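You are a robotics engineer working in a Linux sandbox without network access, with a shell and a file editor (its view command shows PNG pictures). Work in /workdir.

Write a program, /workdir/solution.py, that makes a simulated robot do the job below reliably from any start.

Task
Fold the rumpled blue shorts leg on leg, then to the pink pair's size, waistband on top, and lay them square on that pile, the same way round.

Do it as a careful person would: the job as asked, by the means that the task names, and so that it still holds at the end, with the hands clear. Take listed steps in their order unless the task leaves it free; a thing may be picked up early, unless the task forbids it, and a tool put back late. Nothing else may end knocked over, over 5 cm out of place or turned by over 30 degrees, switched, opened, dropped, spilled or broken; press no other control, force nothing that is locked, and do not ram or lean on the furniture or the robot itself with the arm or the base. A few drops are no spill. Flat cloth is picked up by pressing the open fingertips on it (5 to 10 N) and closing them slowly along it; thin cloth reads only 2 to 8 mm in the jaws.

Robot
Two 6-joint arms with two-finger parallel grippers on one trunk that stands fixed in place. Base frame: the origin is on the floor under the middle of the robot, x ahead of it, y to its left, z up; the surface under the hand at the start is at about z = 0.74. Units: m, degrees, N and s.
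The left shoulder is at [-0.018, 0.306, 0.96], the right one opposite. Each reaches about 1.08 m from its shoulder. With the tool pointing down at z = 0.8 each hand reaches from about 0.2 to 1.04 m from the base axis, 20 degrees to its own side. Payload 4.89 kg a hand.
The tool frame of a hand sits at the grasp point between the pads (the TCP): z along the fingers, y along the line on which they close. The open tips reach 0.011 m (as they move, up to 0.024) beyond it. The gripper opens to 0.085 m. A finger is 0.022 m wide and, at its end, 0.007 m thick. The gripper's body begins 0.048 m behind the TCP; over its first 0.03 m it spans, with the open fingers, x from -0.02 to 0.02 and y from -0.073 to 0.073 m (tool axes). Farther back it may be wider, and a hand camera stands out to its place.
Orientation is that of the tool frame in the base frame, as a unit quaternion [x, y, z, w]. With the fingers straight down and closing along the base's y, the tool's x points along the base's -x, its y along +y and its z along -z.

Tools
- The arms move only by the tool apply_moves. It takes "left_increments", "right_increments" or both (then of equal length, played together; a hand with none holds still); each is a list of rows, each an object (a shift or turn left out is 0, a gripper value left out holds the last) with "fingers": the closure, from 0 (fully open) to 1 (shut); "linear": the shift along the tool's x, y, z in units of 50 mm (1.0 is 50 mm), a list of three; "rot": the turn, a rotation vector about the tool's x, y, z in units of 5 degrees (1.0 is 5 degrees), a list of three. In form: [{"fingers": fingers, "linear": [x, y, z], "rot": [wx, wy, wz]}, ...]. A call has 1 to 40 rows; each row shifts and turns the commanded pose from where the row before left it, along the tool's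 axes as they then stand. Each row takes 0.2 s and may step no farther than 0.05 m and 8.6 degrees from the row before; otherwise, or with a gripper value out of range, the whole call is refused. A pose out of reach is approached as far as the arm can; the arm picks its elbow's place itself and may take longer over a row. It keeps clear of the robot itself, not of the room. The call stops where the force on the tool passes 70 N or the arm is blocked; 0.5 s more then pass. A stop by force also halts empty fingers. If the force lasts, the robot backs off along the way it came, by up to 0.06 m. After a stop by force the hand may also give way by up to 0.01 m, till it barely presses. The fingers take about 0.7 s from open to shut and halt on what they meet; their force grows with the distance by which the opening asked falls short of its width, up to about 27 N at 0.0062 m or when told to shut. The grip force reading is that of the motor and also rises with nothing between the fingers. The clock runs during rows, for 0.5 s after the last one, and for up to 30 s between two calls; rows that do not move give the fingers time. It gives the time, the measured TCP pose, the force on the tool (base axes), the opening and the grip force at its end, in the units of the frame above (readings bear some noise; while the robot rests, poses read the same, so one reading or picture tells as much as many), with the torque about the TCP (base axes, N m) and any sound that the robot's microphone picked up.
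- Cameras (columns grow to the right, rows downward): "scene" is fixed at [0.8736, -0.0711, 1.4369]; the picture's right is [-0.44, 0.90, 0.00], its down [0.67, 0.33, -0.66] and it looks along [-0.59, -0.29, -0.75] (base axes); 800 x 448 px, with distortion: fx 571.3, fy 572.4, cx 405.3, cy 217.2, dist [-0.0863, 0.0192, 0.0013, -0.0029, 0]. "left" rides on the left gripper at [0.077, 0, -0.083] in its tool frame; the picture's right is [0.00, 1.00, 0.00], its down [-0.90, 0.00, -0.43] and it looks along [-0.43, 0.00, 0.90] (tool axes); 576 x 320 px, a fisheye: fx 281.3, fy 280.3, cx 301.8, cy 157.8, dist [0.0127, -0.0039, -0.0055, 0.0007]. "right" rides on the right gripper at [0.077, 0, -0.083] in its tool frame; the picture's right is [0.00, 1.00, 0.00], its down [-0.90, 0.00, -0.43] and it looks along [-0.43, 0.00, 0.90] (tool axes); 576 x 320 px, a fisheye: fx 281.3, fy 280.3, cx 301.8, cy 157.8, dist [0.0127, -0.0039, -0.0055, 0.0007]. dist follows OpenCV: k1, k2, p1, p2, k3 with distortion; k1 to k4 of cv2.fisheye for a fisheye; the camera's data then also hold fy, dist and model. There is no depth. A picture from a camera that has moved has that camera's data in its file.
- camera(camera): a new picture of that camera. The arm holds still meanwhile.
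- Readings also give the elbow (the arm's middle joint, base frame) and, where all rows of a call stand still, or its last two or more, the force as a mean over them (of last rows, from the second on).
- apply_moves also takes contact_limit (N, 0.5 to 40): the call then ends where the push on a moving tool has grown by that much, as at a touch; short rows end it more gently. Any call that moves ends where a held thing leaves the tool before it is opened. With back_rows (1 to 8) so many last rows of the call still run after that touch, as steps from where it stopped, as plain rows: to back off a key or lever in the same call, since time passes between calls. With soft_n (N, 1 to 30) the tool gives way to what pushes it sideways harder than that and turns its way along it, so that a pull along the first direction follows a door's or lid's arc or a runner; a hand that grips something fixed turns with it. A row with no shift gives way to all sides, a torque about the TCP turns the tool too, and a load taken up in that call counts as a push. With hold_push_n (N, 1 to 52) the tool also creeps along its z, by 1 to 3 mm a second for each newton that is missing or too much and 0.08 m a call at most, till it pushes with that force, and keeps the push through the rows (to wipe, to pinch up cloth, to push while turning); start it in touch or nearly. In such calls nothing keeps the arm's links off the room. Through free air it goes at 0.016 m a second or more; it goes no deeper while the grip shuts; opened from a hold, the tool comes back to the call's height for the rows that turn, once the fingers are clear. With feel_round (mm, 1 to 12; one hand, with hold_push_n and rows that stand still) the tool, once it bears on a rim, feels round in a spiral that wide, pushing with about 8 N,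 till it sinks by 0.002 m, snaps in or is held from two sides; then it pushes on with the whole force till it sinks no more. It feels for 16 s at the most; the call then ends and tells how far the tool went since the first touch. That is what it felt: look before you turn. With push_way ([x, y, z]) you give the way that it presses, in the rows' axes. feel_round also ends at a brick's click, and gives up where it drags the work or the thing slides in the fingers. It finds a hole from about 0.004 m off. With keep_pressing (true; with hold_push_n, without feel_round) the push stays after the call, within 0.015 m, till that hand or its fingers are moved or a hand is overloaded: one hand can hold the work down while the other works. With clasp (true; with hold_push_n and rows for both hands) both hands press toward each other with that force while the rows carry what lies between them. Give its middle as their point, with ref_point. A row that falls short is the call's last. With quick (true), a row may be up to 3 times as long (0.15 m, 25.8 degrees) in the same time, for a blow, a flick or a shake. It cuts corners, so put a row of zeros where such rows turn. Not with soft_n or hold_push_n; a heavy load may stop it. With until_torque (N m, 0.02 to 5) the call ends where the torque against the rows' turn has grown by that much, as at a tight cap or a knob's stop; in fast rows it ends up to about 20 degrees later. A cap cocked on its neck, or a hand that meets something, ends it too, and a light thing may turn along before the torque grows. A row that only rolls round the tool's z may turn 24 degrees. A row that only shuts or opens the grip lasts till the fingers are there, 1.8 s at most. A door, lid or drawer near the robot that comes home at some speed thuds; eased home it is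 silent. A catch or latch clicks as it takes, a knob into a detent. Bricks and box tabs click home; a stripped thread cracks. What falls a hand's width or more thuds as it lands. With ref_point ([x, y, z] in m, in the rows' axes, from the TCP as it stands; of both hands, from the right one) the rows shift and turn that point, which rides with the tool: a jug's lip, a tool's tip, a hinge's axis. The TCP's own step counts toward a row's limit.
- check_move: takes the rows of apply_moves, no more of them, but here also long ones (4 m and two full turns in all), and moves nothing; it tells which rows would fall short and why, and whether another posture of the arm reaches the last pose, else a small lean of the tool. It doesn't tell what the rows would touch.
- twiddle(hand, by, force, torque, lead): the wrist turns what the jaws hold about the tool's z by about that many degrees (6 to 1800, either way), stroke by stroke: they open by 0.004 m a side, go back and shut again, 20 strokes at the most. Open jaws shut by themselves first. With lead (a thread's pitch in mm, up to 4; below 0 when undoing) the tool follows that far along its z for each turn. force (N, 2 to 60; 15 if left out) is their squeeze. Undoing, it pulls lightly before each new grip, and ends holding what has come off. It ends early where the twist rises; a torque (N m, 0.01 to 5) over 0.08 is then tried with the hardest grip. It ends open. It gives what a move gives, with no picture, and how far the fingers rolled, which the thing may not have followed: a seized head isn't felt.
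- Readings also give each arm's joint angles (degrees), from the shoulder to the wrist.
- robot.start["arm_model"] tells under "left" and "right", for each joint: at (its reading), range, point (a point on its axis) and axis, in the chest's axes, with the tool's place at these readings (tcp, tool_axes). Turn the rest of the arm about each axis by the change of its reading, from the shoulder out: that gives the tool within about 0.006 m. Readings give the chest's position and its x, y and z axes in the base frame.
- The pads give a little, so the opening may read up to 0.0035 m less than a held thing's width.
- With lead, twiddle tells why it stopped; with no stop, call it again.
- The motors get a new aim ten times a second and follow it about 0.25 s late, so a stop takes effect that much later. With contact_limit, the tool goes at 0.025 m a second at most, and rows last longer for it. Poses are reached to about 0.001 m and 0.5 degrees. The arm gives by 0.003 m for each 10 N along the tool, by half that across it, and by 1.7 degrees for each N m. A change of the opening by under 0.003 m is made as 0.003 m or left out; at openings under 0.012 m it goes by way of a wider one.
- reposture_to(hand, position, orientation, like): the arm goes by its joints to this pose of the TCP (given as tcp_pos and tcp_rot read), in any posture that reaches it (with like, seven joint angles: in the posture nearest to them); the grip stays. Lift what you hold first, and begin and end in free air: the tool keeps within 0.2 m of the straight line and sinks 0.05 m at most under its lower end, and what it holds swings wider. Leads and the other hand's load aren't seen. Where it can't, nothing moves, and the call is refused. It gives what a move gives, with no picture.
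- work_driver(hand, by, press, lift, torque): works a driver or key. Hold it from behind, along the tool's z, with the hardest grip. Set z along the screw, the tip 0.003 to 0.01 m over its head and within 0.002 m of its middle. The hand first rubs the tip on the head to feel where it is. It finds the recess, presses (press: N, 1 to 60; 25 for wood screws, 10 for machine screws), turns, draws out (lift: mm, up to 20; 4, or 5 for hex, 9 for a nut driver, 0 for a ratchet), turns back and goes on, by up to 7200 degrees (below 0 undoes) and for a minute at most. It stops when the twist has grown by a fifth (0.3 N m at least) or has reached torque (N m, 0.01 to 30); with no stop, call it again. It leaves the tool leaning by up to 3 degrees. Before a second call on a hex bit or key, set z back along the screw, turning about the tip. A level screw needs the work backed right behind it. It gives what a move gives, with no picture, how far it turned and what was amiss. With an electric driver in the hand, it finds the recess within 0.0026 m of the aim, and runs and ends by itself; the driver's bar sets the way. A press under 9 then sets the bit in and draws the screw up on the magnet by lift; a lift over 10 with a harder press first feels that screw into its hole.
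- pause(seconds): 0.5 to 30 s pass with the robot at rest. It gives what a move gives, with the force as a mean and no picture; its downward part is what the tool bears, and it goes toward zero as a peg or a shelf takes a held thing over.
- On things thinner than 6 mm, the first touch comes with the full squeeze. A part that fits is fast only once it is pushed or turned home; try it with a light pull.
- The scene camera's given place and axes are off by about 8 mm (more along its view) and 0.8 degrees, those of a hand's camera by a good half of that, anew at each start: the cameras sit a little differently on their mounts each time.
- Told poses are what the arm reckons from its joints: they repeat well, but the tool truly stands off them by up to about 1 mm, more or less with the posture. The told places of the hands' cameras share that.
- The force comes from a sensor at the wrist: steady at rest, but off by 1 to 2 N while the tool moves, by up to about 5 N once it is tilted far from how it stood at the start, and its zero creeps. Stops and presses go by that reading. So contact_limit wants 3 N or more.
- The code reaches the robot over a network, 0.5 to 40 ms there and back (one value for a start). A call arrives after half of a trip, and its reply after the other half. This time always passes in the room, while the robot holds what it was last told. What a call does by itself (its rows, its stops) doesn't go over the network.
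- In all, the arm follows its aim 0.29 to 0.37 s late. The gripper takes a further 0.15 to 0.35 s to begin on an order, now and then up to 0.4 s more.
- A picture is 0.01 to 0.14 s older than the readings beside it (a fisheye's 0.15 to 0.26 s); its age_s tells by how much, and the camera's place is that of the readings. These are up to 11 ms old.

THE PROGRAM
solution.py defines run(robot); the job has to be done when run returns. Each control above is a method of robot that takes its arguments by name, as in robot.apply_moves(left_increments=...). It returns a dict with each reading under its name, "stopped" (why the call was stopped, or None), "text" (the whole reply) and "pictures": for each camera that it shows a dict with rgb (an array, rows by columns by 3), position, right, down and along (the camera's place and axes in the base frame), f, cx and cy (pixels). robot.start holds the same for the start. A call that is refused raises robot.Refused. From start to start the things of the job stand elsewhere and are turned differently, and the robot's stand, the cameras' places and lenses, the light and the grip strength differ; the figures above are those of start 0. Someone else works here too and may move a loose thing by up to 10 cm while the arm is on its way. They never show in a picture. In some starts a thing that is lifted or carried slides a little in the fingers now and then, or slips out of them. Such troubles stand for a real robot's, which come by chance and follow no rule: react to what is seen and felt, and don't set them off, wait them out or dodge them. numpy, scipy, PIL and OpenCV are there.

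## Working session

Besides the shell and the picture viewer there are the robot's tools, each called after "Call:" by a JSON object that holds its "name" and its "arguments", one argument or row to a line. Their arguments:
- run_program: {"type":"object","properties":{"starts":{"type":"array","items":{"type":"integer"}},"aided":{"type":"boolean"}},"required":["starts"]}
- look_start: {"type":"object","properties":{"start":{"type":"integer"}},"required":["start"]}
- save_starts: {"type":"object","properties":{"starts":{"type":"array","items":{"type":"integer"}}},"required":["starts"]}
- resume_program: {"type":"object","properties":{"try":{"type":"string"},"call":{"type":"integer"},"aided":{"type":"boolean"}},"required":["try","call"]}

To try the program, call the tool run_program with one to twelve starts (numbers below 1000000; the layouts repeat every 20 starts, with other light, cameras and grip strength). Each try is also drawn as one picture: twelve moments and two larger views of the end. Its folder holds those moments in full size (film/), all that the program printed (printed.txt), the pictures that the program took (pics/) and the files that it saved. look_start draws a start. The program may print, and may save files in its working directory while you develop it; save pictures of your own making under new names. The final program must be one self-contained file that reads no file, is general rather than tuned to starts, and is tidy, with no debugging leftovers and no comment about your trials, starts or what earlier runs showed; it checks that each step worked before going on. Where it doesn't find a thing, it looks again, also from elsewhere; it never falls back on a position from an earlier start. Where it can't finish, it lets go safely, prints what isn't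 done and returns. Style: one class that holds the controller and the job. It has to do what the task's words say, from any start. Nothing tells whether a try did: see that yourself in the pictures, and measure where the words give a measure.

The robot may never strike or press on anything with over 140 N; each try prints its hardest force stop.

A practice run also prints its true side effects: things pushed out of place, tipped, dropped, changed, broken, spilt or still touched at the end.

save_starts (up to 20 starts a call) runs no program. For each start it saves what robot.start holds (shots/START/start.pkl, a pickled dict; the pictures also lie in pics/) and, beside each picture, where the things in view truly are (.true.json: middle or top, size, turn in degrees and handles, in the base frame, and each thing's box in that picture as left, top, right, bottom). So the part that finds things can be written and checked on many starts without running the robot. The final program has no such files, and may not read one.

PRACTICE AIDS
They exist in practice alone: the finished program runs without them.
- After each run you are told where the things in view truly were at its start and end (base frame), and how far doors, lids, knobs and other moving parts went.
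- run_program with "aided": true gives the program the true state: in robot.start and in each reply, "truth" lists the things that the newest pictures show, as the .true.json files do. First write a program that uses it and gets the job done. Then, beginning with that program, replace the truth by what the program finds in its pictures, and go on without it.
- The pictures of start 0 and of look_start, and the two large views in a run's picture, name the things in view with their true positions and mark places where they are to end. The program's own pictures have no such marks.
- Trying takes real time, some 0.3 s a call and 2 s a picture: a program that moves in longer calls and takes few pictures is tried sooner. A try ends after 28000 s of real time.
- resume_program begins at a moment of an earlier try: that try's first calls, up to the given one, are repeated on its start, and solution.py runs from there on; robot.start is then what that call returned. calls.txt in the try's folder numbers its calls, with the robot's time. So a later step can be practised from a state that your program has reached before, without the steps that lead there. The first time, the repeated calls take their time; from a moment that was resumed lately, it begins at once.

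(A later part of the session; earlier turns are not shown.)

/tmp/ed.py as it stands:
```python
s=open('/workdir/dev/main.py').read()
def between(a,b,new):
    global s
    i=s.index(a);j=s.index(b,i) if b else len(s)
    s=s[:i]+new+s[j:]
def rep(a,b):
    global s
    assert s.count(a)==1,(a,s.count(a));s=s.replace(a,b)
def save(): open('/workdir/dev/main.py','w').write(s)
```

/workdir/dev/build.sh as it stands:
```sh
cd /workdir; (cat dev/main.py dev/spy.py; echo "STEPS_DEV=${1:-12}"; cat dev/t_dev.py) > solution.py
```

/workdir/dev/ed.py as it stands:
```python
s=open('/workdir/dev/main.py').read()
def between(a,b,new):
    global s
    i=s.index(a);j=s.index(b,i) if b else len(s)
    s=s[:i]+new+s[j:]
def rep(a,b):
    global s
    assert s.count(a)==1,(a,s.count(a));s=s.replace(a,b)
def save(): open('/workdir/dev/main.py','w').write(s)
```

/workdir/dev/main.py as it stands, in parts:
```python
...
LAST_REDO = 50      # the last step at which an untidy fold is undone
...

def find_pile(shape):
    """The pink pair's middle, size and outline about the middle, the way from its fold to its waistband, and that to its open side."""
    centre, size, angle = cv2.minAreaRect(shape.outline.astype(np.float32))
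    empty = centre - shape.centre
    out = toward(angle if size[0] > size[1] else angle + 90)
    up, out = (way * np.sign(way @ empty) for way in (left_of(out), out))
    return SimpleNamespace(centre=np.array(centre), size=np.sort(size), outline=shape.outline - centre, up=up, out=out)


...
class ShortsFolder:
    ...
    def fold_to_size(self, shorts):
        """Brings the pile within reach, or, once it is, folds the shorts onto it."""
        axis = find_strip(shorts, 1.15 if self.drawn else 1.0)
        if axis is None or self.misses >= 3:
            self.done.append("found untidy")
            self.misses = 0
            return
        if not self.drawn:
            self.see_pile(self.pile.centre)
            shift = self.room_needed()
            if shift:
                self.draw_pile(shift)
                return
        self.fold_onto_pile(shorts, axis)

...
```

View /workdir/dev/m1.png

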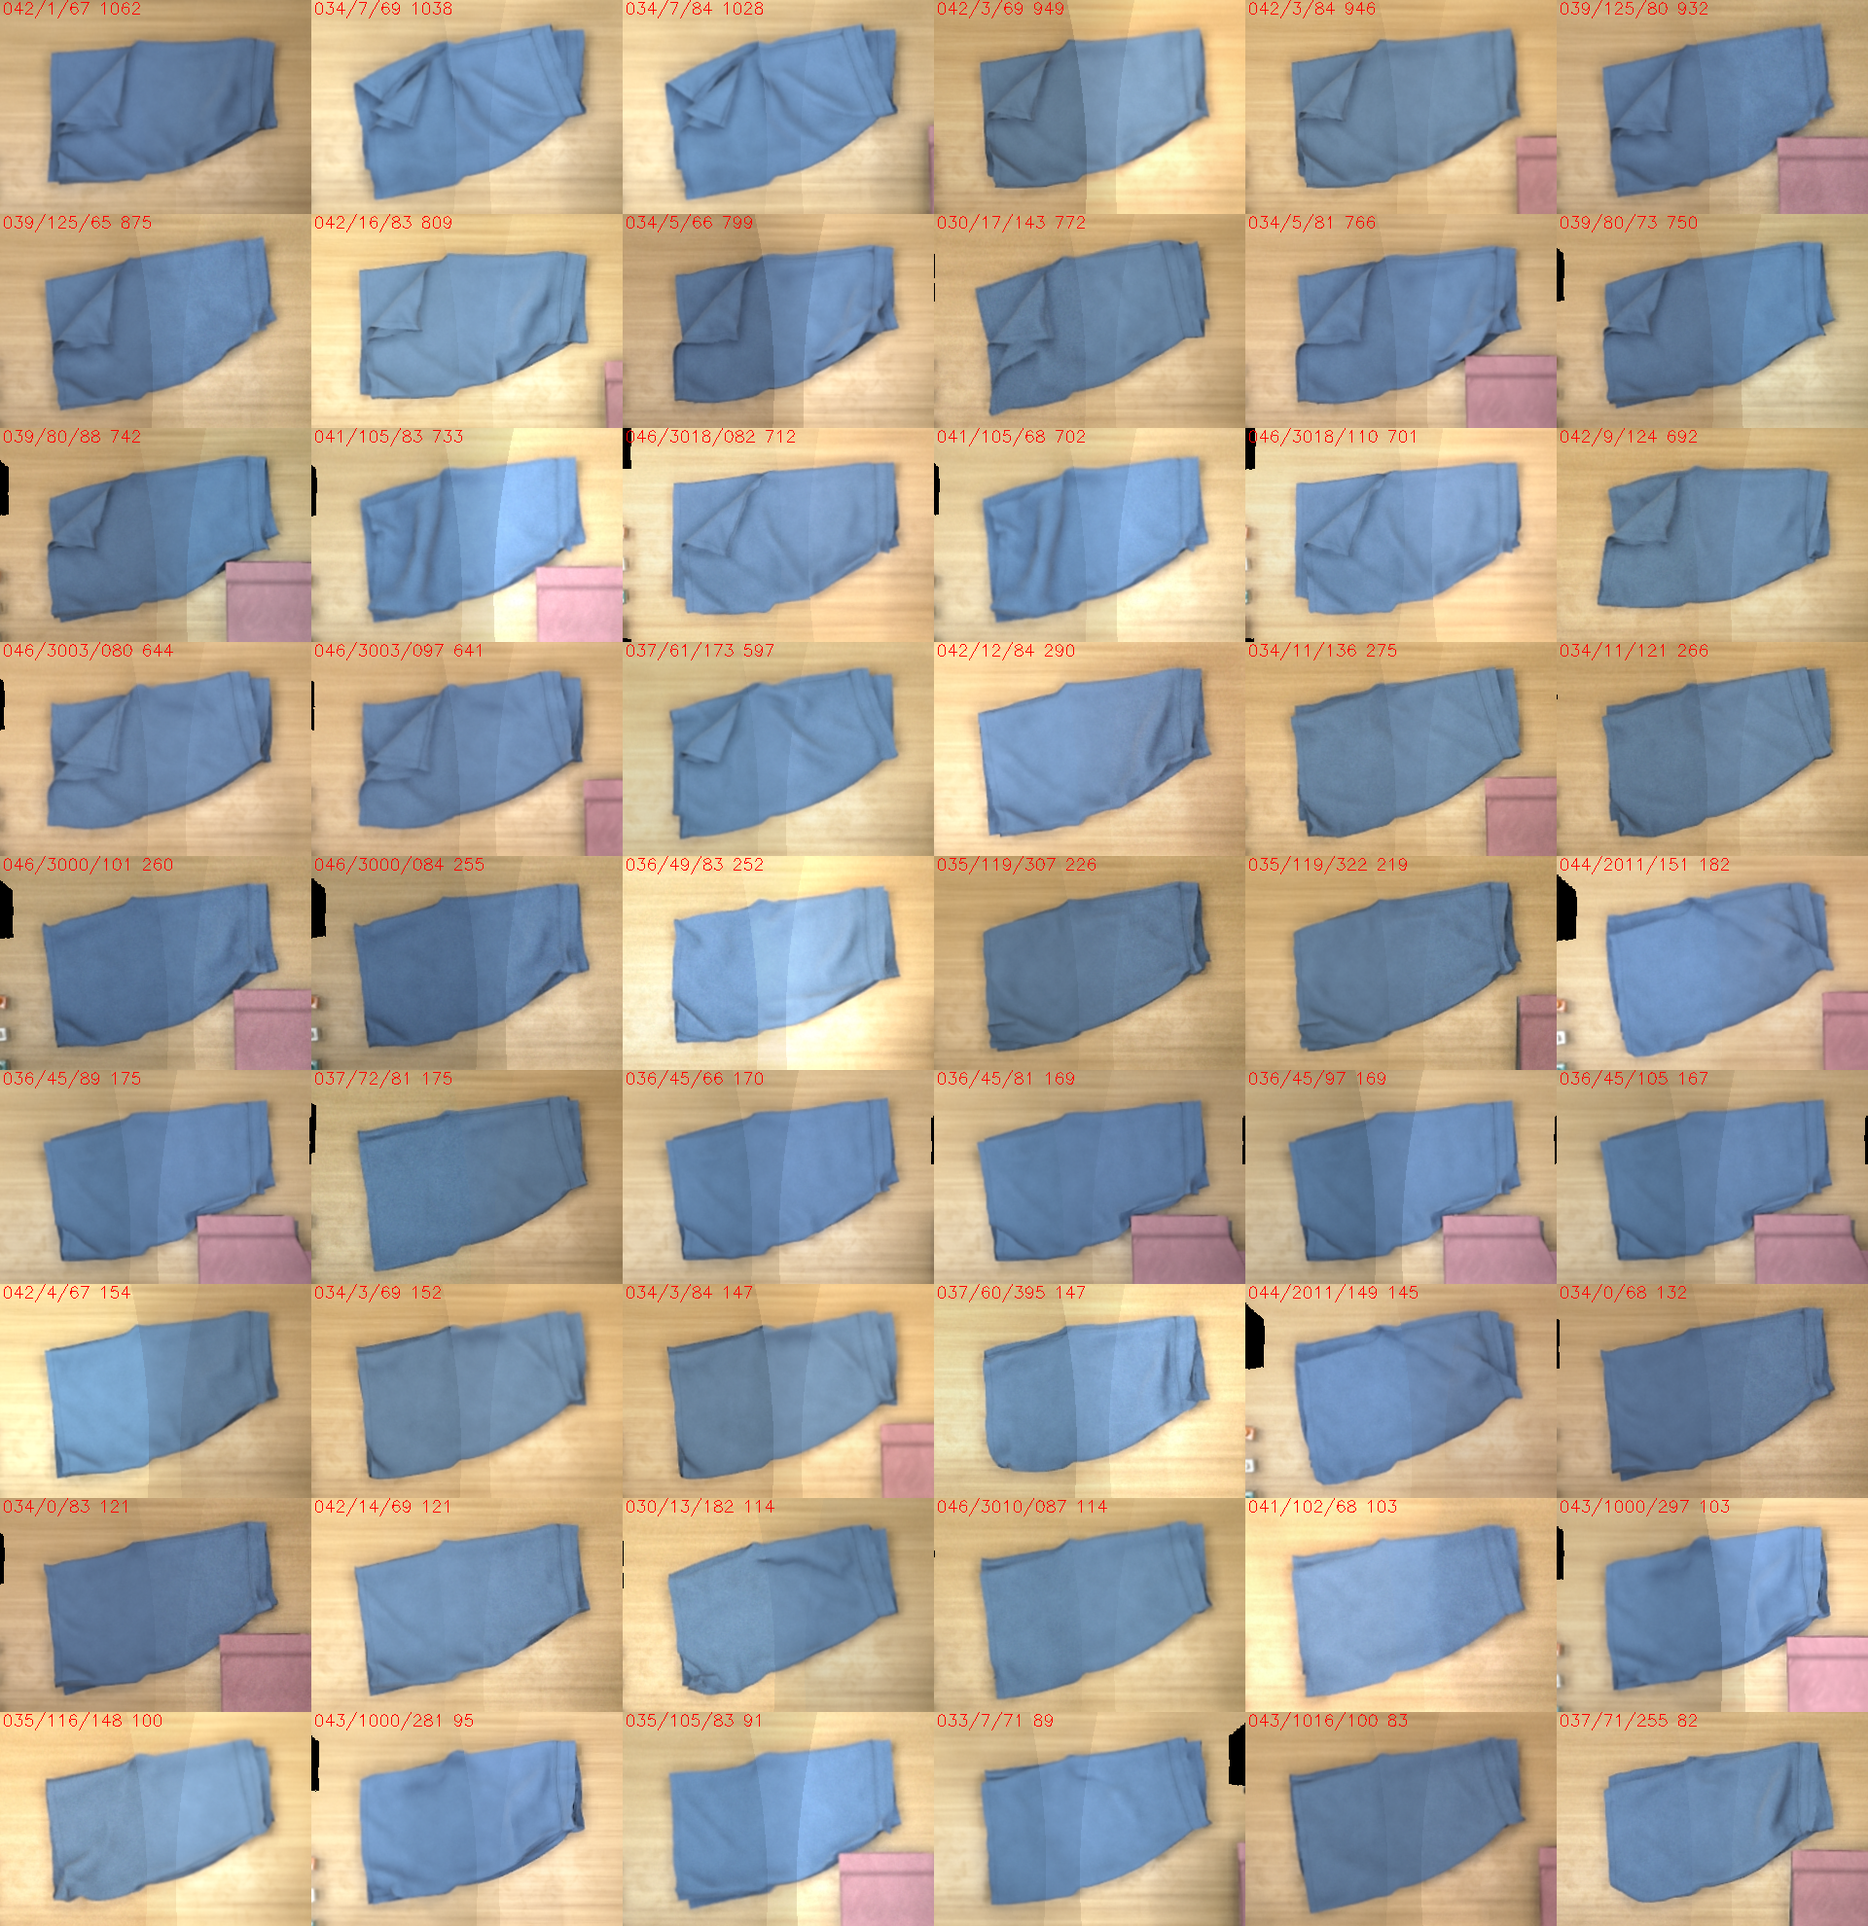

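```bash
cd /workdir && cat > /tmp/e.py <<'E'
exec(open('/workdir/dev/ed.py').read())
rep('''def find_pile(shape):''','''def legs_rumpled(shape, axis):
    """Whether the upper of the two legs shows a pleat or a turned-over corner."""
    return np.sum((shape.creases - shape.centre) @ axis > 0.03) > 440


def find_pile(shape):''')
rep('''        if axis is None or self.misses >= 3:
''','''        if axis is None or self.misses >= 3 or (legs_rumpled(shorts, axis) and self.steps < LAST_REDO / 2):
''')
save()
E
python3 /tmp/e.py && diff dev/main.py dev/main_046.py; sh dev/build.sh 12 && timeout 500 python3 dev/fake.py 6 2>&1 | tail -2; cp dev/main.py solution.py; cp dev/main.py dev/main_047.py; python3 -m pyflakes solution.py 2>&1 | head; cmp dev/main.py solution.py && echo same; ls runs | grep -c "start40[0-9][0-9]"
```

```text
335,339d334
< def legs_rumpled(shape, axis):
<     """Whether the upper of the two legs shows a pleat or a turned-over corner."""
<     return np.sum((shape.creases - shape.centre) @ axis > 0.03) > 440
< 
< 
875c870
<         if axis is None or self.misses >= 3 or (legs_rumpled(shorts, axis) and self.steps < LAST_REDO / 2):
---
>         if axis is None or self.misses >= 3:
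   # DONE ['sought', 'found', 'opened by the hems', 'laid flat', 'leg on leg', 'on the pile', 'neat'] t 115.60000000000002

python3.13: No module named pyflakes
same
0
```

Call:
{"name": "run_program", "arguments": {
  "starts": [2008,4018,4000,4001,4006,4009,4011,4012,4014,4015,4017,4019]
}}

```text
start 2008: the program ran to its end; ended at 181 s after 83 calls; force stops 0; side effects: none; picture: runs/047_start2008/film.png
truly, at the start (base frame, m): blue shorts middle [0.671, -0.003, 0.762], its own corners (two of the hem, then the upper outer ends) [[0.668, -0.022, 0.741], [0.706, 0.085, 0.741], [0.592, -0.015, 0.778], [0.76, 0.051, 0.741]], the middle of its top edge [0.705, 0.051, 0.741], 28% lying open; folded pink shorts middle [0.622, -0.466, 0.764], turned -89.0 degrees; folded grey shorts middle [0.604, -0.481, 0.748], turned -91.0 degrees; teal miniature middle [0.605, 0.407, 0.768], turned -86.0 degrees; white miniature middle [0.669, 0.407, 0.768], turned -84.0 degrees; ribboned lid middle [0.502, 0.47, 0.769], turned 0.0 degrees; purple miniature middle [0.605, 0.471, 0.768], turned -91.0 degrees; orange miniature middle [0.733, 0.407, 0.768], turned -95.0 degrees; red miniature middle [0.669, 0.471, 0.768], turned -89.0 degrees; blue miniature middle [0.733, 0.471, 0.768], turned -87.0 degrees; yellow miniature middle [0.605, 0.535, 0.768], turned -96.0 degrees; pink miniature middle [0.669, 0.535, 0.768], turned -94.0 degrees; green miniature middle [0.733, 0.535, 0.768], turned -92.0 degrees
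truly, at the end (base frame, m): blue shorts middle [0.607, -0.444, 0.783], its own corners (two of the hem, then the upper outer ends) [[0.682, -0.59, 0.793], [0.682, -0.619, 0.776], [0.741, -0.503, 0.803], [0.758, -0.472, 0.781]], the middle of its top edge [0.751, -0.327, 0.795], 30% lying open; folded pink shorts middle [0.622, -0.466, 0.764], turned -89.0 degrees; ribboned lid middle [0.502, 0.47, 0.769], turned 0.0 degrees; folded grey shorts middle [0.604, -0.481, 0.748], turned -91.0 degrees; purple miniature middle [0.605, 0.471, 0.768], turned -91.0 degrees; yellow miniature middle [0.605, 0.535, 0.768], turned -96.0 degrees; teal miniature middle [0.605, 0.407, 0.768], turned -86.0 degrees
Done: the blue shorts lie neatly folded on the pile.

start 4018: the program ran to its end; ended at 2075 s after 963 calls; force stops 0; side effects: none; picture: runs/047_start4018/film.png
truly, at the start (base frame, m): blue shorts middle [0.738, 0.023, 0.762], its own corners (two of the hem, then the upper outer ends) [[0.735, 0.004, 0.741], [0.773, 0.111, 0.741], [0.659, 0.011, 0.778], [0.827, 0.077, 0.741]], the middle of its top edge [0.773, 0.077, 0.741], 28% lying open; teal miniature middle [0.705, 0.407, 0.768], turned -86.0 degrees; ribboned lid middle [0.602, 0.47, 0.769], turned 0.0 degrees; white miniature middle [0.769, 0.407, 0.768], turned -84.0 degrees; purple miniature middle [0.705, 0.471, 0.768], turned -91.0 degrees; orange miniature middle [0.833, 0.407, 0.768], turned -95.0 degrees; red miniature middle [0.769, 0.471, 0.768], turned -89.0 degrees; folded pink shorts middle [0.722, -0.466, 0.764], turned -89.0 degrees; folded grey shorts middle [0.704, -0.481, 0.748], turned -91.0 degrees
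truly, at the end (base frame, m): blue shorts middle [0.711, -0.44, 0.782], its own corners (two of the hem, then the upper outer ends) [[0.765, -0.576, 0.788], [0.776, -0.6, 0.78], [0.864, -0.484, 0.781], [0.815, -0.491, 0.811]], the middle of its top edge [0.858, -0.321, 0.799], 30% lying open; folded pink shorts middle [0.723, -0.464, 0.764], turned -88.0 degrees; folded grey shorts middle [0.706, -0.454, 0.748], turned -90.0 degrees; ribboned lid middle [0.602, 0.47, 0.769], turned 0.0 degrees
Setback: a pinch caught too little cloth
Done: the blue shorts lie neatly folded on the pile.

start 4000: the program ran to its end; ended at 439 s after 202 calls; force stops 0; side effects: none; picture: runs/047_start4000/film.png
truly, at the start (base frame, m): blue shorts middle [0.58, -0.301, 0.762], its own corners (two of the hem, then the upper outer ends) [[0.577, -0.32, 0.741], [0.613, -0.212, 0.741], [0.501, -0.314, 0.778], [0.668, -0.246, 0.741]], the middle of its top edge [0.614, -0.246, 0.741], 28% lying open; teal miniature middle [0.505, 0.107, 0.768], turned -86.0 degrees; white miniature middle [0.569, 0.107, 0.768], turned -84.0 degrees; ribboned lid middle [0.402, 0.17, 0.769], turned 0.0 degrees; purple miniature middle [0.505, 0.171, 0.768], turned -91.0 degrees; orange miniature middle [0.633, 0.107, 0.768], turned -95.0 degrees; folded pink shorts middle [0.522, -0.766, 0.764], turned -89.0 degrees; red miniature middle [0.569, 0.171, 0.768], turned -89.0 degrees; folded grey shorts middle [0.504, -0.781, 0.748], turned -91.0 degrees; blue miniature middle [0.633, 0.171, 0.768], turned -87.0 degrees; yellow miniature middle [0.505, 0.235, 0.768], turned -96.0 degrees
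truly, at the end (base frame, m): blue shorts middle [0.508, -0.745, 0.783], its own corners (two of the hem, then the upper outer ends) [[0.583, -0.897, 0.79], [0.571, -0.921, 0.776], [0.637, -0.804, 0.801], [0.667, -0.768, 0.787]], the middle of its top edge [0.659, -0.64, 0.793], 30% lying open; folded pink shorts middle [0.52, -0.763, 0.764], turned -90.0 degrees; folded grey shorts middle [0.504, -0.763, 0.748], turned -91.0 degrees; yellow miniature middle [0.505, 0.235, 0.768], turned -96.0 degrees; ribboned lid middle [0.402, 0.17, 0.769], turned 0.0 degrees; pink miniature middle [0.569, 0.235, 0.768], turned -94.0 degrees; purple miniature middle [0.505, 0.171, 0.768], turned -91.0 degrees; red miniature middle [0.569, 0.171, 0.768], turned -89.0 degrees; green miniature middle [0.633, 0.235, 0.768], turned -92.0 degrees; teal miniature middle [0.505, 0.107, 0.768], turned -86.0 degrees
Setback: stopped in row 1 (left hand): the held thing left the tool; the commanded pose is now the measured one
Done: the blue shorts lie neatly folded on the pile.

start 4001: the program ran to its end; ended at 174 s after 85 calls; force stops 0; side effects: none; picture: runs/047_start4001/film.png
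truly, at the start (base frame, m): blue shorts middle [0.495, -0.09, 0.762], its own corners (two of the hem, then the upper outer ends) [[0.492, -0.109, 0.741], [0.53, -0.002, 0.741], [0.416, -0.102, 0.778], [0.584, -0.036, 0.741]], the middle of its top edge [0.53, -0.036, 0.741], 28% lying open; orange miniature middle [0.533, 0.307, 0.768], turned -95.0 degrees; white miniature middle [0.469, 0.307, 0.768], turned -84.0 degrees; teal miniature middle [0.405, 0.307, 0.768], turned -86.0 degrees; blue miniature middle [0.533, 0.371, 0.768], turned -87.0 degrees; folded pink shorts middle [0.422, -0.566, 0.764], turned -89.0 degrees; red miniature middle [0.469, 0.371, 0.768], turned -89.0 degrees; folded grey shorts middle [0.404, -0.58, 0.748], turned -91.0 degrees; purple miniature middle [0.405, 0.371, 0.768], turned -91.0 degrees; green miniature middle [0.533, 0.435, 0.768], turned -92.0 degrees; pink miniature middle [0.469, 0.435, 0.768], turned -94.0 degrees
truly, at the end (base frame, m): blue shorts middle [0.405, -0.549, 0.783], its own corners (two of the hem, then the upper outer ends) [[0.475, -0.682, 0.796], [0.481, -0.711, 0.785], [0.545, -0.608, 0.803], [0.562, -0.589, 0.78]], the middle of its top edge [0.558, -0.44, 0.786], 30% lying open; folded pink shorts middle [0.422, -0.566, 0.764], turned -89.0 degrees; red miniature middle [0.469, 0.371, 0.768], turned -89.0 degrees; folded grey shorts middle [0.404, -0.58, 0.748], turned -91.0 degrees; pink miniature middle [0.469, 0.435, 0.768], turned -94.0 degrees; purple miniature middle [0.405, 0.371, 0.768], turned -91.0 degrees; yellow miniature middle [0.405, 0.435, 0.768], turned -96.0 degrees; blue miniature middle [0.533, 0.371, 0.768], turned -87.0 degrees; white miniature middle [0.469, 0.307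, 0.768], turned -84.0 degrees; green miniature middle [0.533, 0.435, 0.768], turned -92.0 degrees; teal miniature middle [0.405, 0.307, 0.768], turned -86.0 degrees; ribboned lid middle [0.302, 0.37, 0.769], turned 0.0 degrees; orange miniature middle [0.533, 0.307, 0.768], turned -95.0 degrees
Done: the blue shorts lie neatly folded on the pile.

start 4006: the program ran to its end; ended at 175 s after 83 calls; force stops 0; side effects: none; picture: runs/047_start4006/film.png
truly, at the start (base frame, m): blue shorts middle [0.515, 0.039, 0.762], its own corners (two of the hem, then the upper outer ends) [[0.511, 0.02, 0.741], [0.554, 0.125, 0.741], [0.436, 0.031, 0.778], [0.606, 0.088, 0.741]], the middle of its top edge [0.552, 0.091, 0.741], 28% lying open; orange miniature middle [0.533, 0.507, 0.768], turned -95.0 degrees; white miniature middle [0.469, 0.507, 0.768], turned -84.0 degrees; blue miniature middle [0.533, 0.571, 0.768], turned -87.0 degrees; red miniature middle [0.469, 0.571, 0.768], turned -89.0 degrees; teal miniature middle [0.405, 0.507, 0.768], turned -86.0 degrees; folded pink shorts middle [0.422, -0.366, 0.764], turned -89.0 degrees; green miniature middle [0.533, 0.635, 0.768], turned -92.0 degrees
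truly, at the end (base frame, m): blue shorts middle [0.405, -0.343, 0.783], its own corners (two of the hem, then the upper outer ends) [[0.475, -0.482, 0.795], [0.48, -0.512, 0.786], [0.54, -0.394, 0.812], [0.559, -0.376, 0.779]], the middle of its top edge [0.553, -0.225, 0.799], 30% lying open; folded pink shorts middle [0.422, -0.366, 0.764], turned -89.0 degrees; folded grey shorts middle [0.404, -0.381, 0.748], turned -91.0 degrees; red miniature middle [0.469, 0.571, 0.768], turned -89.0 degrees; pink miniature middle [0.469, 0.635, 0.768], turned -94.0 degrees; purple miniature middle [0.405, 0.571, 0.768], turned -91.0 degrees; yellow miniature middle [0.405, 0.635, 0.768], turned -96.0 degrees; blue miniature middle [0.533, 0.571, 0.768], turned -87.0 degrees; white miniature middle [0.469, 0.507, 0.768], turned -84.0 degrees; green miniature middle [0.533, 0.635, 0.768], turned -92.0 degrees; teal miniature middle [0.405, 0.507, 0.768], turned -86.0 degrees; ribboned lid middle [0.302, 0.57, 0.769], turned 0.0 degrees; orange miniature middle [0.533, 0.507, 0.768], turned -95.0 degrees
Done: the blue shorts lie neatly folded on the pile.

start 4009: the program ran to its end; ended at 166 s after 83 calls; force stops 0; side effects: none; picture: runs/047_start4009/film.png
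truly, at the start (base frame, m): blue shorts middle [0.622, 0.051, 0.762], its own corners (two of the hem, then the upper outer ends) [[0.622, 0.031, 0.741], [0.645, 0.142, 0.741], [0.546, 0.028, 0.778], [0.703, 0.115, 0.741]], the middle of its top edge [0.649, 0.108, 0.741], 28% lying open; folded pink shorts middle [0.572, -0.416, 0.764], turned -89.0 degrees; folded grey shorts middle [0.554, -0.431, 0.748], turned -91.0 degrees; teal miniature middle [0.555, 0.457, 0.768], turned -86.0 degrees; white miniature middle [0.619, 0.457, 0.768], turned -84.0 degrees
truly, at the end (base frame, m): blue shorts middle [0.555, -0.397, 0.783], its own corners (two of the hem, then the upper outer ends) [[0.645, -0.531, 0.793], [0.631, -0.568, 0.784], [0.688, -0.442, 0.809], [0.697, -0.444, 0.782]], the middle of its top edge [0.697, -0.272, 0.789], 29% lying open; folded pink shorts middle [0.572, -0.416, 0.764], turned -89.0 degrees; ribboned lid middle [0.452, 0.52, 0.769], turned 0.0 degrees; folded grey shorts middle [0.554, -0.431, 0.748], turned -91.0 degrees; purple miniature middle [0.555, 0.521, 0.768], turned -91.0 degrees; yellow miniature middle [0.555, 0.585, 0.768], turned -96.0 degrees; teal miniature middle [0.555, 0.457, 0.768], turned -86.0 degrees; red miniature middle [0.619, 0.521, 0.768], turned -89.0 degrees; pink miniature middle [0.619, 0.585, 0.768], turned -94.0 degrees; white miniature middle [0.619, 0.457, 0.768], turned -84.0 degrees
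Done: the blue shorts lie neatly folded on the pile.

start 4011: the program ran to its end; ended at 327 s after 166 calls; force stops 0; side effects: none; picture: runs/047_start4011/film.png
truly, at the start (base frame, m): blue shorts middle [0.576, -0.175, 0.762], its own corners (two of the hem, then the upper outer ends) [[0.568, -0.193, 0.741], [0.632, -0.099, 0.741], [0.497, -0.167, 0.778], [0.676, -0.146, 0.741]], the middle of its top edge [0.624, -0.132, 0.741], 28% lying open; teal miniature middle [0.555, 0.207, 0.768], turned -86.0 degrees; white miniature middle [0.619, 0.207, 0.768], turned -84.0 degrees; folded pink shorts middle [0.572, -0.666, 0.764], turned -89.0 degrees; orange miniature middle [0.683, 0.207, 0.768], turned -95.0 degrees; folded grey shorts middle [0.554, -0.68, 0.748], turned -91.0 degrees; purple miniature middle [0.555, 0.271, 0.768], turned -91.0 degrees; red miniature middle [0.619, 0.271, 0.768], turned -89.0 degrees; ribboned lid middle [0.452, 0.27, 0.769], turned 0.0 degrees; blue miniature middle [0.683, 0.271, 0.768], turned -87.0 degrees; yellow miniature middle [0.555, 0.335, 0.768], turned -96.0 degrees; pink miniature middle [0.619, 0.335, 0.768], turned -94.0 degrees
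truly, at the end (base frame, m): blue shorts middle [0.561, -0.641, 0.783], its own corners (two of the hem, then the upper outer ends) [[0.629, -0.772, 0.791], [0.612, -0.787, 0.774], [0.698, -0.701, 0.801], [0.715, -0.68, 0.766]], the middle of its top edge [0.71, -0.533, 0.787], 30% lying open; folded pink shorts middle [0.572, -0.662, 0.764], turned -90.0 degrees; ribboned lid middle [0.452, 0.27, 0.769], turned 0.0 degrees; folded grey shorts middle [0.553, -0.664, 0.748], turned -92.0 degrees; purple miniature middle [0.555, 0.271, 0.768], turned -91.0 degrees; yellow miniature middle [0.555, 0.335, 0.768], turned -96.0 degrees; teal miniature middle [0.555, 0.207, 0.768], turned -86.0 degrees; red miniature middle [0.619, 0.271, 0.768], turned -89.0 degrees; pink miniature middle [0.619, 0.335, 0.768], turned -94.0 degrees; white miniature middle [0.619, 0.207, 0.768], turned -84.0 degrees
Done: the blue shorts lie neatly folded on the pile.

start 4012: the program ran to its end; ended at 1355 s after 653 calls; force stops 1, the hardest at 70 N; side effects: none; picture: runs/047_start4012/film.png
truly, at the start (base frame, m): blue shorts middle [0.546, 0.003, 0.762], its own corners (two of the hem, then the upper outer ends) [[0.544, -0.017, 0.741], [0.574, 0.093, 0.741], [0.469, -0.016, 0.778], [0.63, 0.063, 0.741]], the middle of its top edge [0.576, 0.059, 0.741], 28% lying open; orange miniature middle [0.633, 0.407, 0.768], turned -95.0 degrees; white miniature middle [0.569, 0.407, 0.768], turned -84.0 degrees; teal miniature middle [0.505, 0.407, 0.768], turned -86.0 degrees; blue miniature middle [0.633, 0.471, 0.768], turned -87.0 degrees; red miniature middle [0.569, 0.471, 0.768], turned -89.0 degrees; purple miniature middle [0.505,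 0.471, 0.768], turned -91.0 degrees; green miniature middle [0.633, 0.535, 0.768], turned -92.0 degrees; pink miniature middle [0.569, 0.535, 0.768], turned -94.0 degrees; ribboned lid middle [0.402, 0.47, 0.769], turned 0.0 degrees; yellow miniature middle [0.505, 0.535, 0.768], turned -96.0 degrees; folded pink shorts middle [0.522, -0.466, 0.764], turned -89.0 degrees; folded grey shorts middle [0.504, -0.48, 0.748], turned -91.0 degrees
truly, at the end (base frame, m): blue shorts middle [0.502, -0.449, 0.783], its own corners (two of the hem, then the upper outer ends) [[0.573, -0.598, 0.789], [0.536, -0.594, 0.778], [0.641, -0.505, 0.803], [0.655, -0.485, 0.775]], the middle of its top edge [0.66, -0.33, 0.793], 30% lying open; folded pink shorts middle [0.522, -0.466, 0.764], turned -89.0 degrees; ribboned lid middle [0.402, 0.47, 0.769], turned 0.0 degrees; purple miniature middle [0.505, 0.471, 0.768], turned -91.0 degrees; folded grey shorts middle [0.504, -0.48, 0.748], turned -91.0 degrees; yellow miniature middle [0.505, 0.535, 0.768], turned -96.0 degrees; teal miniature middle [0.505, 0.407, 0.768], turned -86.0 degrees; red miniature middle [0.569, 0.471, 0.768], turned -89.0 degrees; pink miniature middle [0.569, 0.535, 0.768], turned -94.0 degrees; white miniature middle [0.569, 0.407, 0.768], turned -84.0 degrees; blue miniature middle [0.633, 0.471, 0.768], turned -87.0 degrees; green miniature middle [0.633, 0.535, 0.768], turned -92.0 degrees; orange miniature middle [0.633, 0.407, 0.768], turned -95.0 degrees
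Setback: stopped in row 13 (left hand): the held thing left the tool; the commanded pose is now the measured one
Setback: stopped in row 5 (left hand): the force on the tool passed its limit at 70 N (the readings are from after the stop); the commanded pose is now the measured one
Done: the blue shorts lie neatly folded on the pile.

start 4014: the program ran to its end; ended at 529 s after 257 calls; force stops 0; side effects: none; picture: runs/047_start4014/film.png
truly, at the start (base frame, m): blue shorts middle [0.497, -0.175, 0.762], its own corners (two of the hem, then the upper outer ends) [[0.489, -0.192, 0.741], [0.556, -0.1, 0.741], [0.418, -0.164, 0.778], [0.598, -0.148, 0.741]], the middle of its top edge [0.546, -0.133, 0.741], 28% lying open; folded pink shorts middle [0.422, -0.616, 0.764], turned -89.0 degrees; folded grey shorts middle [0.404, -0.631, 0.748], turned -91.0 degrees; orange miniature middle [0.533, 0.257, 0.768], turned -95.0 degrees; white miniature middle [0.469, 0.257, 0.768], turned -84.0 degrees; teal miniature middle [0.405, 0.257, 0.768], turned -86.0 degrees; blue miniature middle [0.533, 0.321, 0.768], turned -87.0 degrees; red miniature middle [0.469, 0.321, 0.768], turned -89.0 degrees; purple miniature middle [0.405, 0.321, 0.768], turned -91.0 degrees
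truly, at the end (base frame, m): blue shorts middle [0.406, -0.6, 0.783], its own corners (two of the hem, then the upper outer ends) [[0.517, -0.706, 0.78], [0.476, -0.764, 0.787], [0.543, -0.66, 0.809], [0.539, -0.643, 0.773]], the middle of its top edge [0.558, -0.494, 0.786], 30% lying open; folded pink shorts middle [0.422, -0.616, 0.764], turned -89.0 degrees; red miniature middle [0.469, 0.321, 0.768], turned -89.0 degrees; folded grey shorts middle [0.404, -0.631, 0.748], turned -91.0 degrees; pink miniature middle [0.469, 0.385, 0.768], turned -94.0 degrees; purple miniature middle [0.405, 0.321, 0.768], turned -91.0 degrees; yellow miniature middle [0.405, 0.385, 0.768], turned -96.0 degrees; blue miniature middle [0.533, 0.321, 0.768], turned -87.0 degrees; white miniature middle [0.469, 0.257, 0.768], turned -84.0 degrees; green miniature middle [0.533, 0.385, 0.768], turned -92.0 degrees; teal miniature middle [0.405, 0.257, 0.768], turned -86.0 degrees; ribboned lid middle [0.302, 0.32, 0.769], turned 0.0 degrees; orange miniature middle [0.533, 0.257, 0.768], turned -95.0 degrees
Setback: a pinch caught too little cloth
Done: the blue shorts lie neatly folded on the pile.

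start 4015: the program ran to its end; ended at 539 s after 251 calls; force stops 0; side effects: none; picture: runs/047_start4015/film.png
truly, at the start (base frame, m): blue shorts middle [0.621, 0.007, 0.762], its own corners (two of the hem, then the upper outer ends) [[0.615, -0.012, 0.741], [0.667, 0.09, 0.741], [0.541, 0.005, 0.778], [0.716, 0.049, 0.741]], the middle of its top edge [0.662, 0.056, 0.741], 28% lying open; folded pink shorts middle [0.522, -0.466, 0.764], turned -89.0 degrees; folded grey shorts middle [0.504, -0.48, 0.748], turned -91.0 degrees; white miniature middle [0.569, 0.407, 0.768], turned -84.0 degrees; orange miniature middle [0.633, 0.407, 0.768], turned -95.0 degrees; teal miniature middle [0.505, 0.407, 0.768], turned -86.0 degrees; red miniature middle [0.569, 0.471, 0.768], turned -89.0 degrees; blue miniature middle [0.633, 0.471, 0.768], turned -87.0 degrees; purple miniature middle [0.505, 0.471, 0.768], turned -91.0 degrees
truly, at the end (base frame, m): blue shorts middle [0.503, -0.437, 0.783], its own corners (two of the hem, then the upper outer ends) [[0.558, -0.582, 0.777], [0.592, -0.594, 0.787], [0.649, -0.465, 0.795], [0.635, -0.478, 0.804]], the middle of its top edge [0.642, -0.304, 0.803], 30% lying open; folded pink shorts middle [0.522, -0.466, 0.764], turned -89.0 degrees; ribboned lid middle [0.402, 0.47, 0.769], turned 0.0 degrees; folded grey shorts middle [0.504, -0.48, 0.748], turned -91.0 degrees; purple miniature middle [0.505, 0.471, 0.768], turned -91.0 degrees; yellow miniature middle [0.505, 0.535, 0.768], turned -96.0 degrees; teal miniature middle [0.505, 0.407, 0.768], turned -86.0 degrees; red miniature middle [0.569, 0.471, 0.768], turned -89.0 degrees; pink miniature middle [0.569, 0.535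, 0.768], turned -94.0 degrees; white miniature middle [0.569, 0.407, 0.768], turned -84.0 degrees; blue miniature middle [0.633, 0.471, 0.768], turned -87.0 degrees; green miniature middle [0.633, 0.535, 0.768], turned -92.0 degrees
Done: the blue shorts lie neatly folded on the pile.

start 4017: the program ran to its end; ended at 383 s after 192 calls; force stops 0; side effects: none; picture: runs/047_start4017/film.png
truly, at the start (base frame, m): blue shorts middle [0.411, -0.087, 0.762], its own corners (two of the hem, then the upper outer ends) [[0.409, -0.107, 0.741], [0.439, 0.003, 0.741], [0.334, -0.106, 0.778], [0.495, -0.027, 0.741]], the middle of its top edge [0.441, -0.031, 0.741], 28% lying open; folded pink shorts middle [0.422, -0.566, 0.764], turned -89.0 degrees; folded grey shorts middle [0.404, -0.58, 0.748], turned -91.0 degrees; orange miniature middle [0.533, 0.307, 0.768], turned -95.0 degrees; white miniature middle [0.469, 0.307, 0.768], turned -84.0 degrees; teal miniature middle [0.405, 0.307, 0.768], turned -86.0 degrees; blue miniature middle [0.533, 0.371, 0.768], turned -87.0 degrees; red miniature middle [0.469, 0.371, 0.768], turned -89.0 degrees; purple miniature middle [0.405, 0.371, 0.768], turned -91.0 degrees; green miniature middle [0.533, 0.435, 0.768], turned -92.0 degrees; pink miniature middle [0.469, 0.435, 0.768], turned -94.0 degrees; ribboned lid middle [0.302, 0.37, 0.769], turned 0.0 degrees; yellow miniature middle [0.405, 0.435, 0.768], turned -96.0 degrees
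truly, at the end (base frame, m): blue shorts middle [0.402, -0.547, 0.783], its own corners (two of the hem, then the upper outer ends) [[0.443, -0.695, 0.773], [0.462, -0.692, 0.793], [0.558, -0.588, 0.779], [0.545, -0.604, 0.791]], the middle of its top edge [0.549, -0.426, 0.807], 30% lying open; folded pink shorts middle [0.422, -0.566, 0.764], turned -89.0 degrees; red miniature middle [0.469, 0.371, 0.768], turned -89.0 degrees; pink miniature middle [0.469, 0.435, 0.768], turned -94.0 degrees; folded grey shorts middle [0.404, -0.58, 0.748], turned -91.0 degrees; purple miniature middle [0.405, 0.371, 0.768], turned -91.0 degrees; yellow miniature middle [0.405, 0.435, 0.768], turned -96.0 degrees; blue miniature middle [0.533, 0.371, 0.768], turned -87.0 degrees; white miniature middle [0.469, 0.307, 0.768], turned -84.0 degrees; green miniature middle [0.533, 0.435, 0.768], turned -92.0 degrees; teal miniature middle [0.405, 0.307, 0.768], turned -86.0 degrees; ribboned lid middle [0.302, 0.37, 0.769], turned 0.0 degrees; orange miniature middle [0.533, 0.307, 0.768], turned -95.0 degrees
Setback: a pinch caught too little cloth
Done: the blue shorts lie neatly folded on the pile.

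start 4019: the program ran to its end; ended at 201 s after 103 calls; force stops 0; side effects: none; picture: runs/047_start4019/film.png
truly, at the start (base frame, m): blue shorts middle [0.498, -0.163, 0.762], its own corners (two of the hem, then the upper outer ends) [[0.497, -0.183, 0.741], [0.522, -0.072, 0.741], [0.421, -0.185, 0.778], [0.58, -0.1, 0.741]], the middle of its top edge [0.526, -0.106, 0.741], 28% lying open; folded pink shorts middle [0.472, -0.666, 0.764], turned -89.0 degrees; folded grey shorts middle [0.454, -0.68, 0.748], turned -91.0 degrees; orange miniature middle [0.583, 0.207, 0.768], turned -95.0 degrees; white miniature middle [0.519, 0.207, 0.768], turned -84.0 degrees; teal miniature middle [0.455, 0.207, 0.768], turned -86.0 degrees; blue miniature middle [0.583, 0.271, 0.768], turned -87.0 degrees; red miniature middle [0.519, 0.271, 0.768], turned -89.0 degrees; purple miniature middle [0.455, 0.271, 0.768], turned -91.0 degrees; green miniature middle [0.583, 0.335, 0.768], turned -92.0 degrees; pink miniature middle [0.519, 0.335, 0.768], turned -94.0 degrees; ribboned lid middle [0.352, 0.27, 0.769], turned 0.0 degrees; yellow miniature middle [0.455, 0.335, 0.768], turned -96.0 degrees
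truly, at the end (base frame, m): blue shorts middle [0.452, -0.646, 0.783], its own corners (two of the hem, then the upper outer ends) [[0.5, -0.801, 0.798], [0.514, -0.821, 0.779], [0.588, -0.706, 0.801], [0.609, -0.674, 0.783]], the middle of its top edge [0.605, -0.534, 0.791], 31% lying open; folded pink shorts middle [0.47, -0.665, 0.764], turned -89.0 degrees; folded grey shorts middle [0.455, -0.665, 0.748], turned -91.0 degrees; purple miniature middle [0.455, 0.271, 0.768], turned -91.0 degrees; yellow miniature middle [0.455, 0.335, 0.768], turned -96.0 degrees; ribboned lid middle [0.352, 0.27, 0.769], turned 0.0 degrees; red miniature middle [0.519, 0.271, 0.768], turned -89.0 degrees; pink miniature middle [0.519, 0.335, 0.768], turned -94.0 degrees; teal miniature middle [0.455, 0.207, 0.768], turned -86.0 degrees; white miniature middle [0.519, 0.207, 0.768], turned -84.0 degrees; blue miniature middle [0.583, 0.271, 0.768], turned -87.0 degrees; green miniature middle [0.583, 0.335, 0.768], turned -92.0 degrees; orange miniature middle [0.583, 0.207, 0.768], turned -95.0 degrees
Done: the blue shorts lie neatly folded on the pile.
```

```bash
cd /workdir && python3 dev/fin.py 047 4018:1,2 4000:-2,3 4011:0,4 4019:-2,1 && cp dev/m1.png dev/m2.png; python3 dev/fs.py 047; cp dev/m1.png dev/m3.png; SZ=150 COLS=13 python3 dev/seq.py 047 4012 4000 4014 > /dev/null; head -5 runs/047_start4012/calls.txt | cut -c1-200; cmp solution.py dev/main_047.py && echo same
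```

```text
2008 beyond near/left/far/right [ 4.  0.  6. 10.] size [0.276 0.31 ] pink [0.266 0.3  ] past outline 12 untidy 0.43
4000 beyond near/left/far/right [-4. -3. 10.  9.] size [0.276 0.308] pink [0.27  0.302] past outline 14 untidy 0.51
4001 beyond near/left/far/right [ 2. -6.  6.  4.] size [0.274 0.3  ] pink [0.266 0.302] past outline 14 untidy 0.60
4006 beyond near/left/far/right [2. 0. 0. 0.] size [0.27  0.302] pink [0.268 0.302] past outline 8 untidy 0.50
4009 beyond near/left/far/right [ 4. -4. -6.  6.] size [0.264 0.302] pink [0.266 0.3  ] past outline 12 untidy 0.60
4011 beyond near/left/far/right [ 0. -4.  6. -4.] size [0.274 0.294] pink [0.268 0.302] past outline 10 untidy 0.83
4012 beyond near/left/far/right [ 6. -4.  2.  4.] size [0.276 0.3  ] pink [0.268 0.3  ] past outline 12 untidy 0.52
4014 beyond near/left/far/right [ 2. -4.  6.  6.] size [0.276 0.302] pink [0.268 0.3  ] past outline 28 untidy 0.57
4015 beyond near/left/far/right [ 2.  6.  0. -8.] size [0.268 0.3  ] pink [0.266 0.302] past outline 10 untidy 0.80
4017 beyond near/left/far/right [ 8. -6.  2.  6.] size [0.278 0.304] pink [0.268 0.304] past outline 10 untidy 0.60
4018 beyond near/left/far/right [  1.   4.   7. -10.] size [0.274 0.296] pink [0.266 0.302] past outline 12 untidy 0.93
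4019 beyond near/left/far/right [ 6. -3.  4. 17.] size [0.278 0.316] pink [0.268 0.302] past outline 17 untidy 0.87
1 1.4 s apply_moves
2 2.4 s pause
3 2.4 s camera
4 2.4 s camera
5 3.6 s apply_moves
same
```

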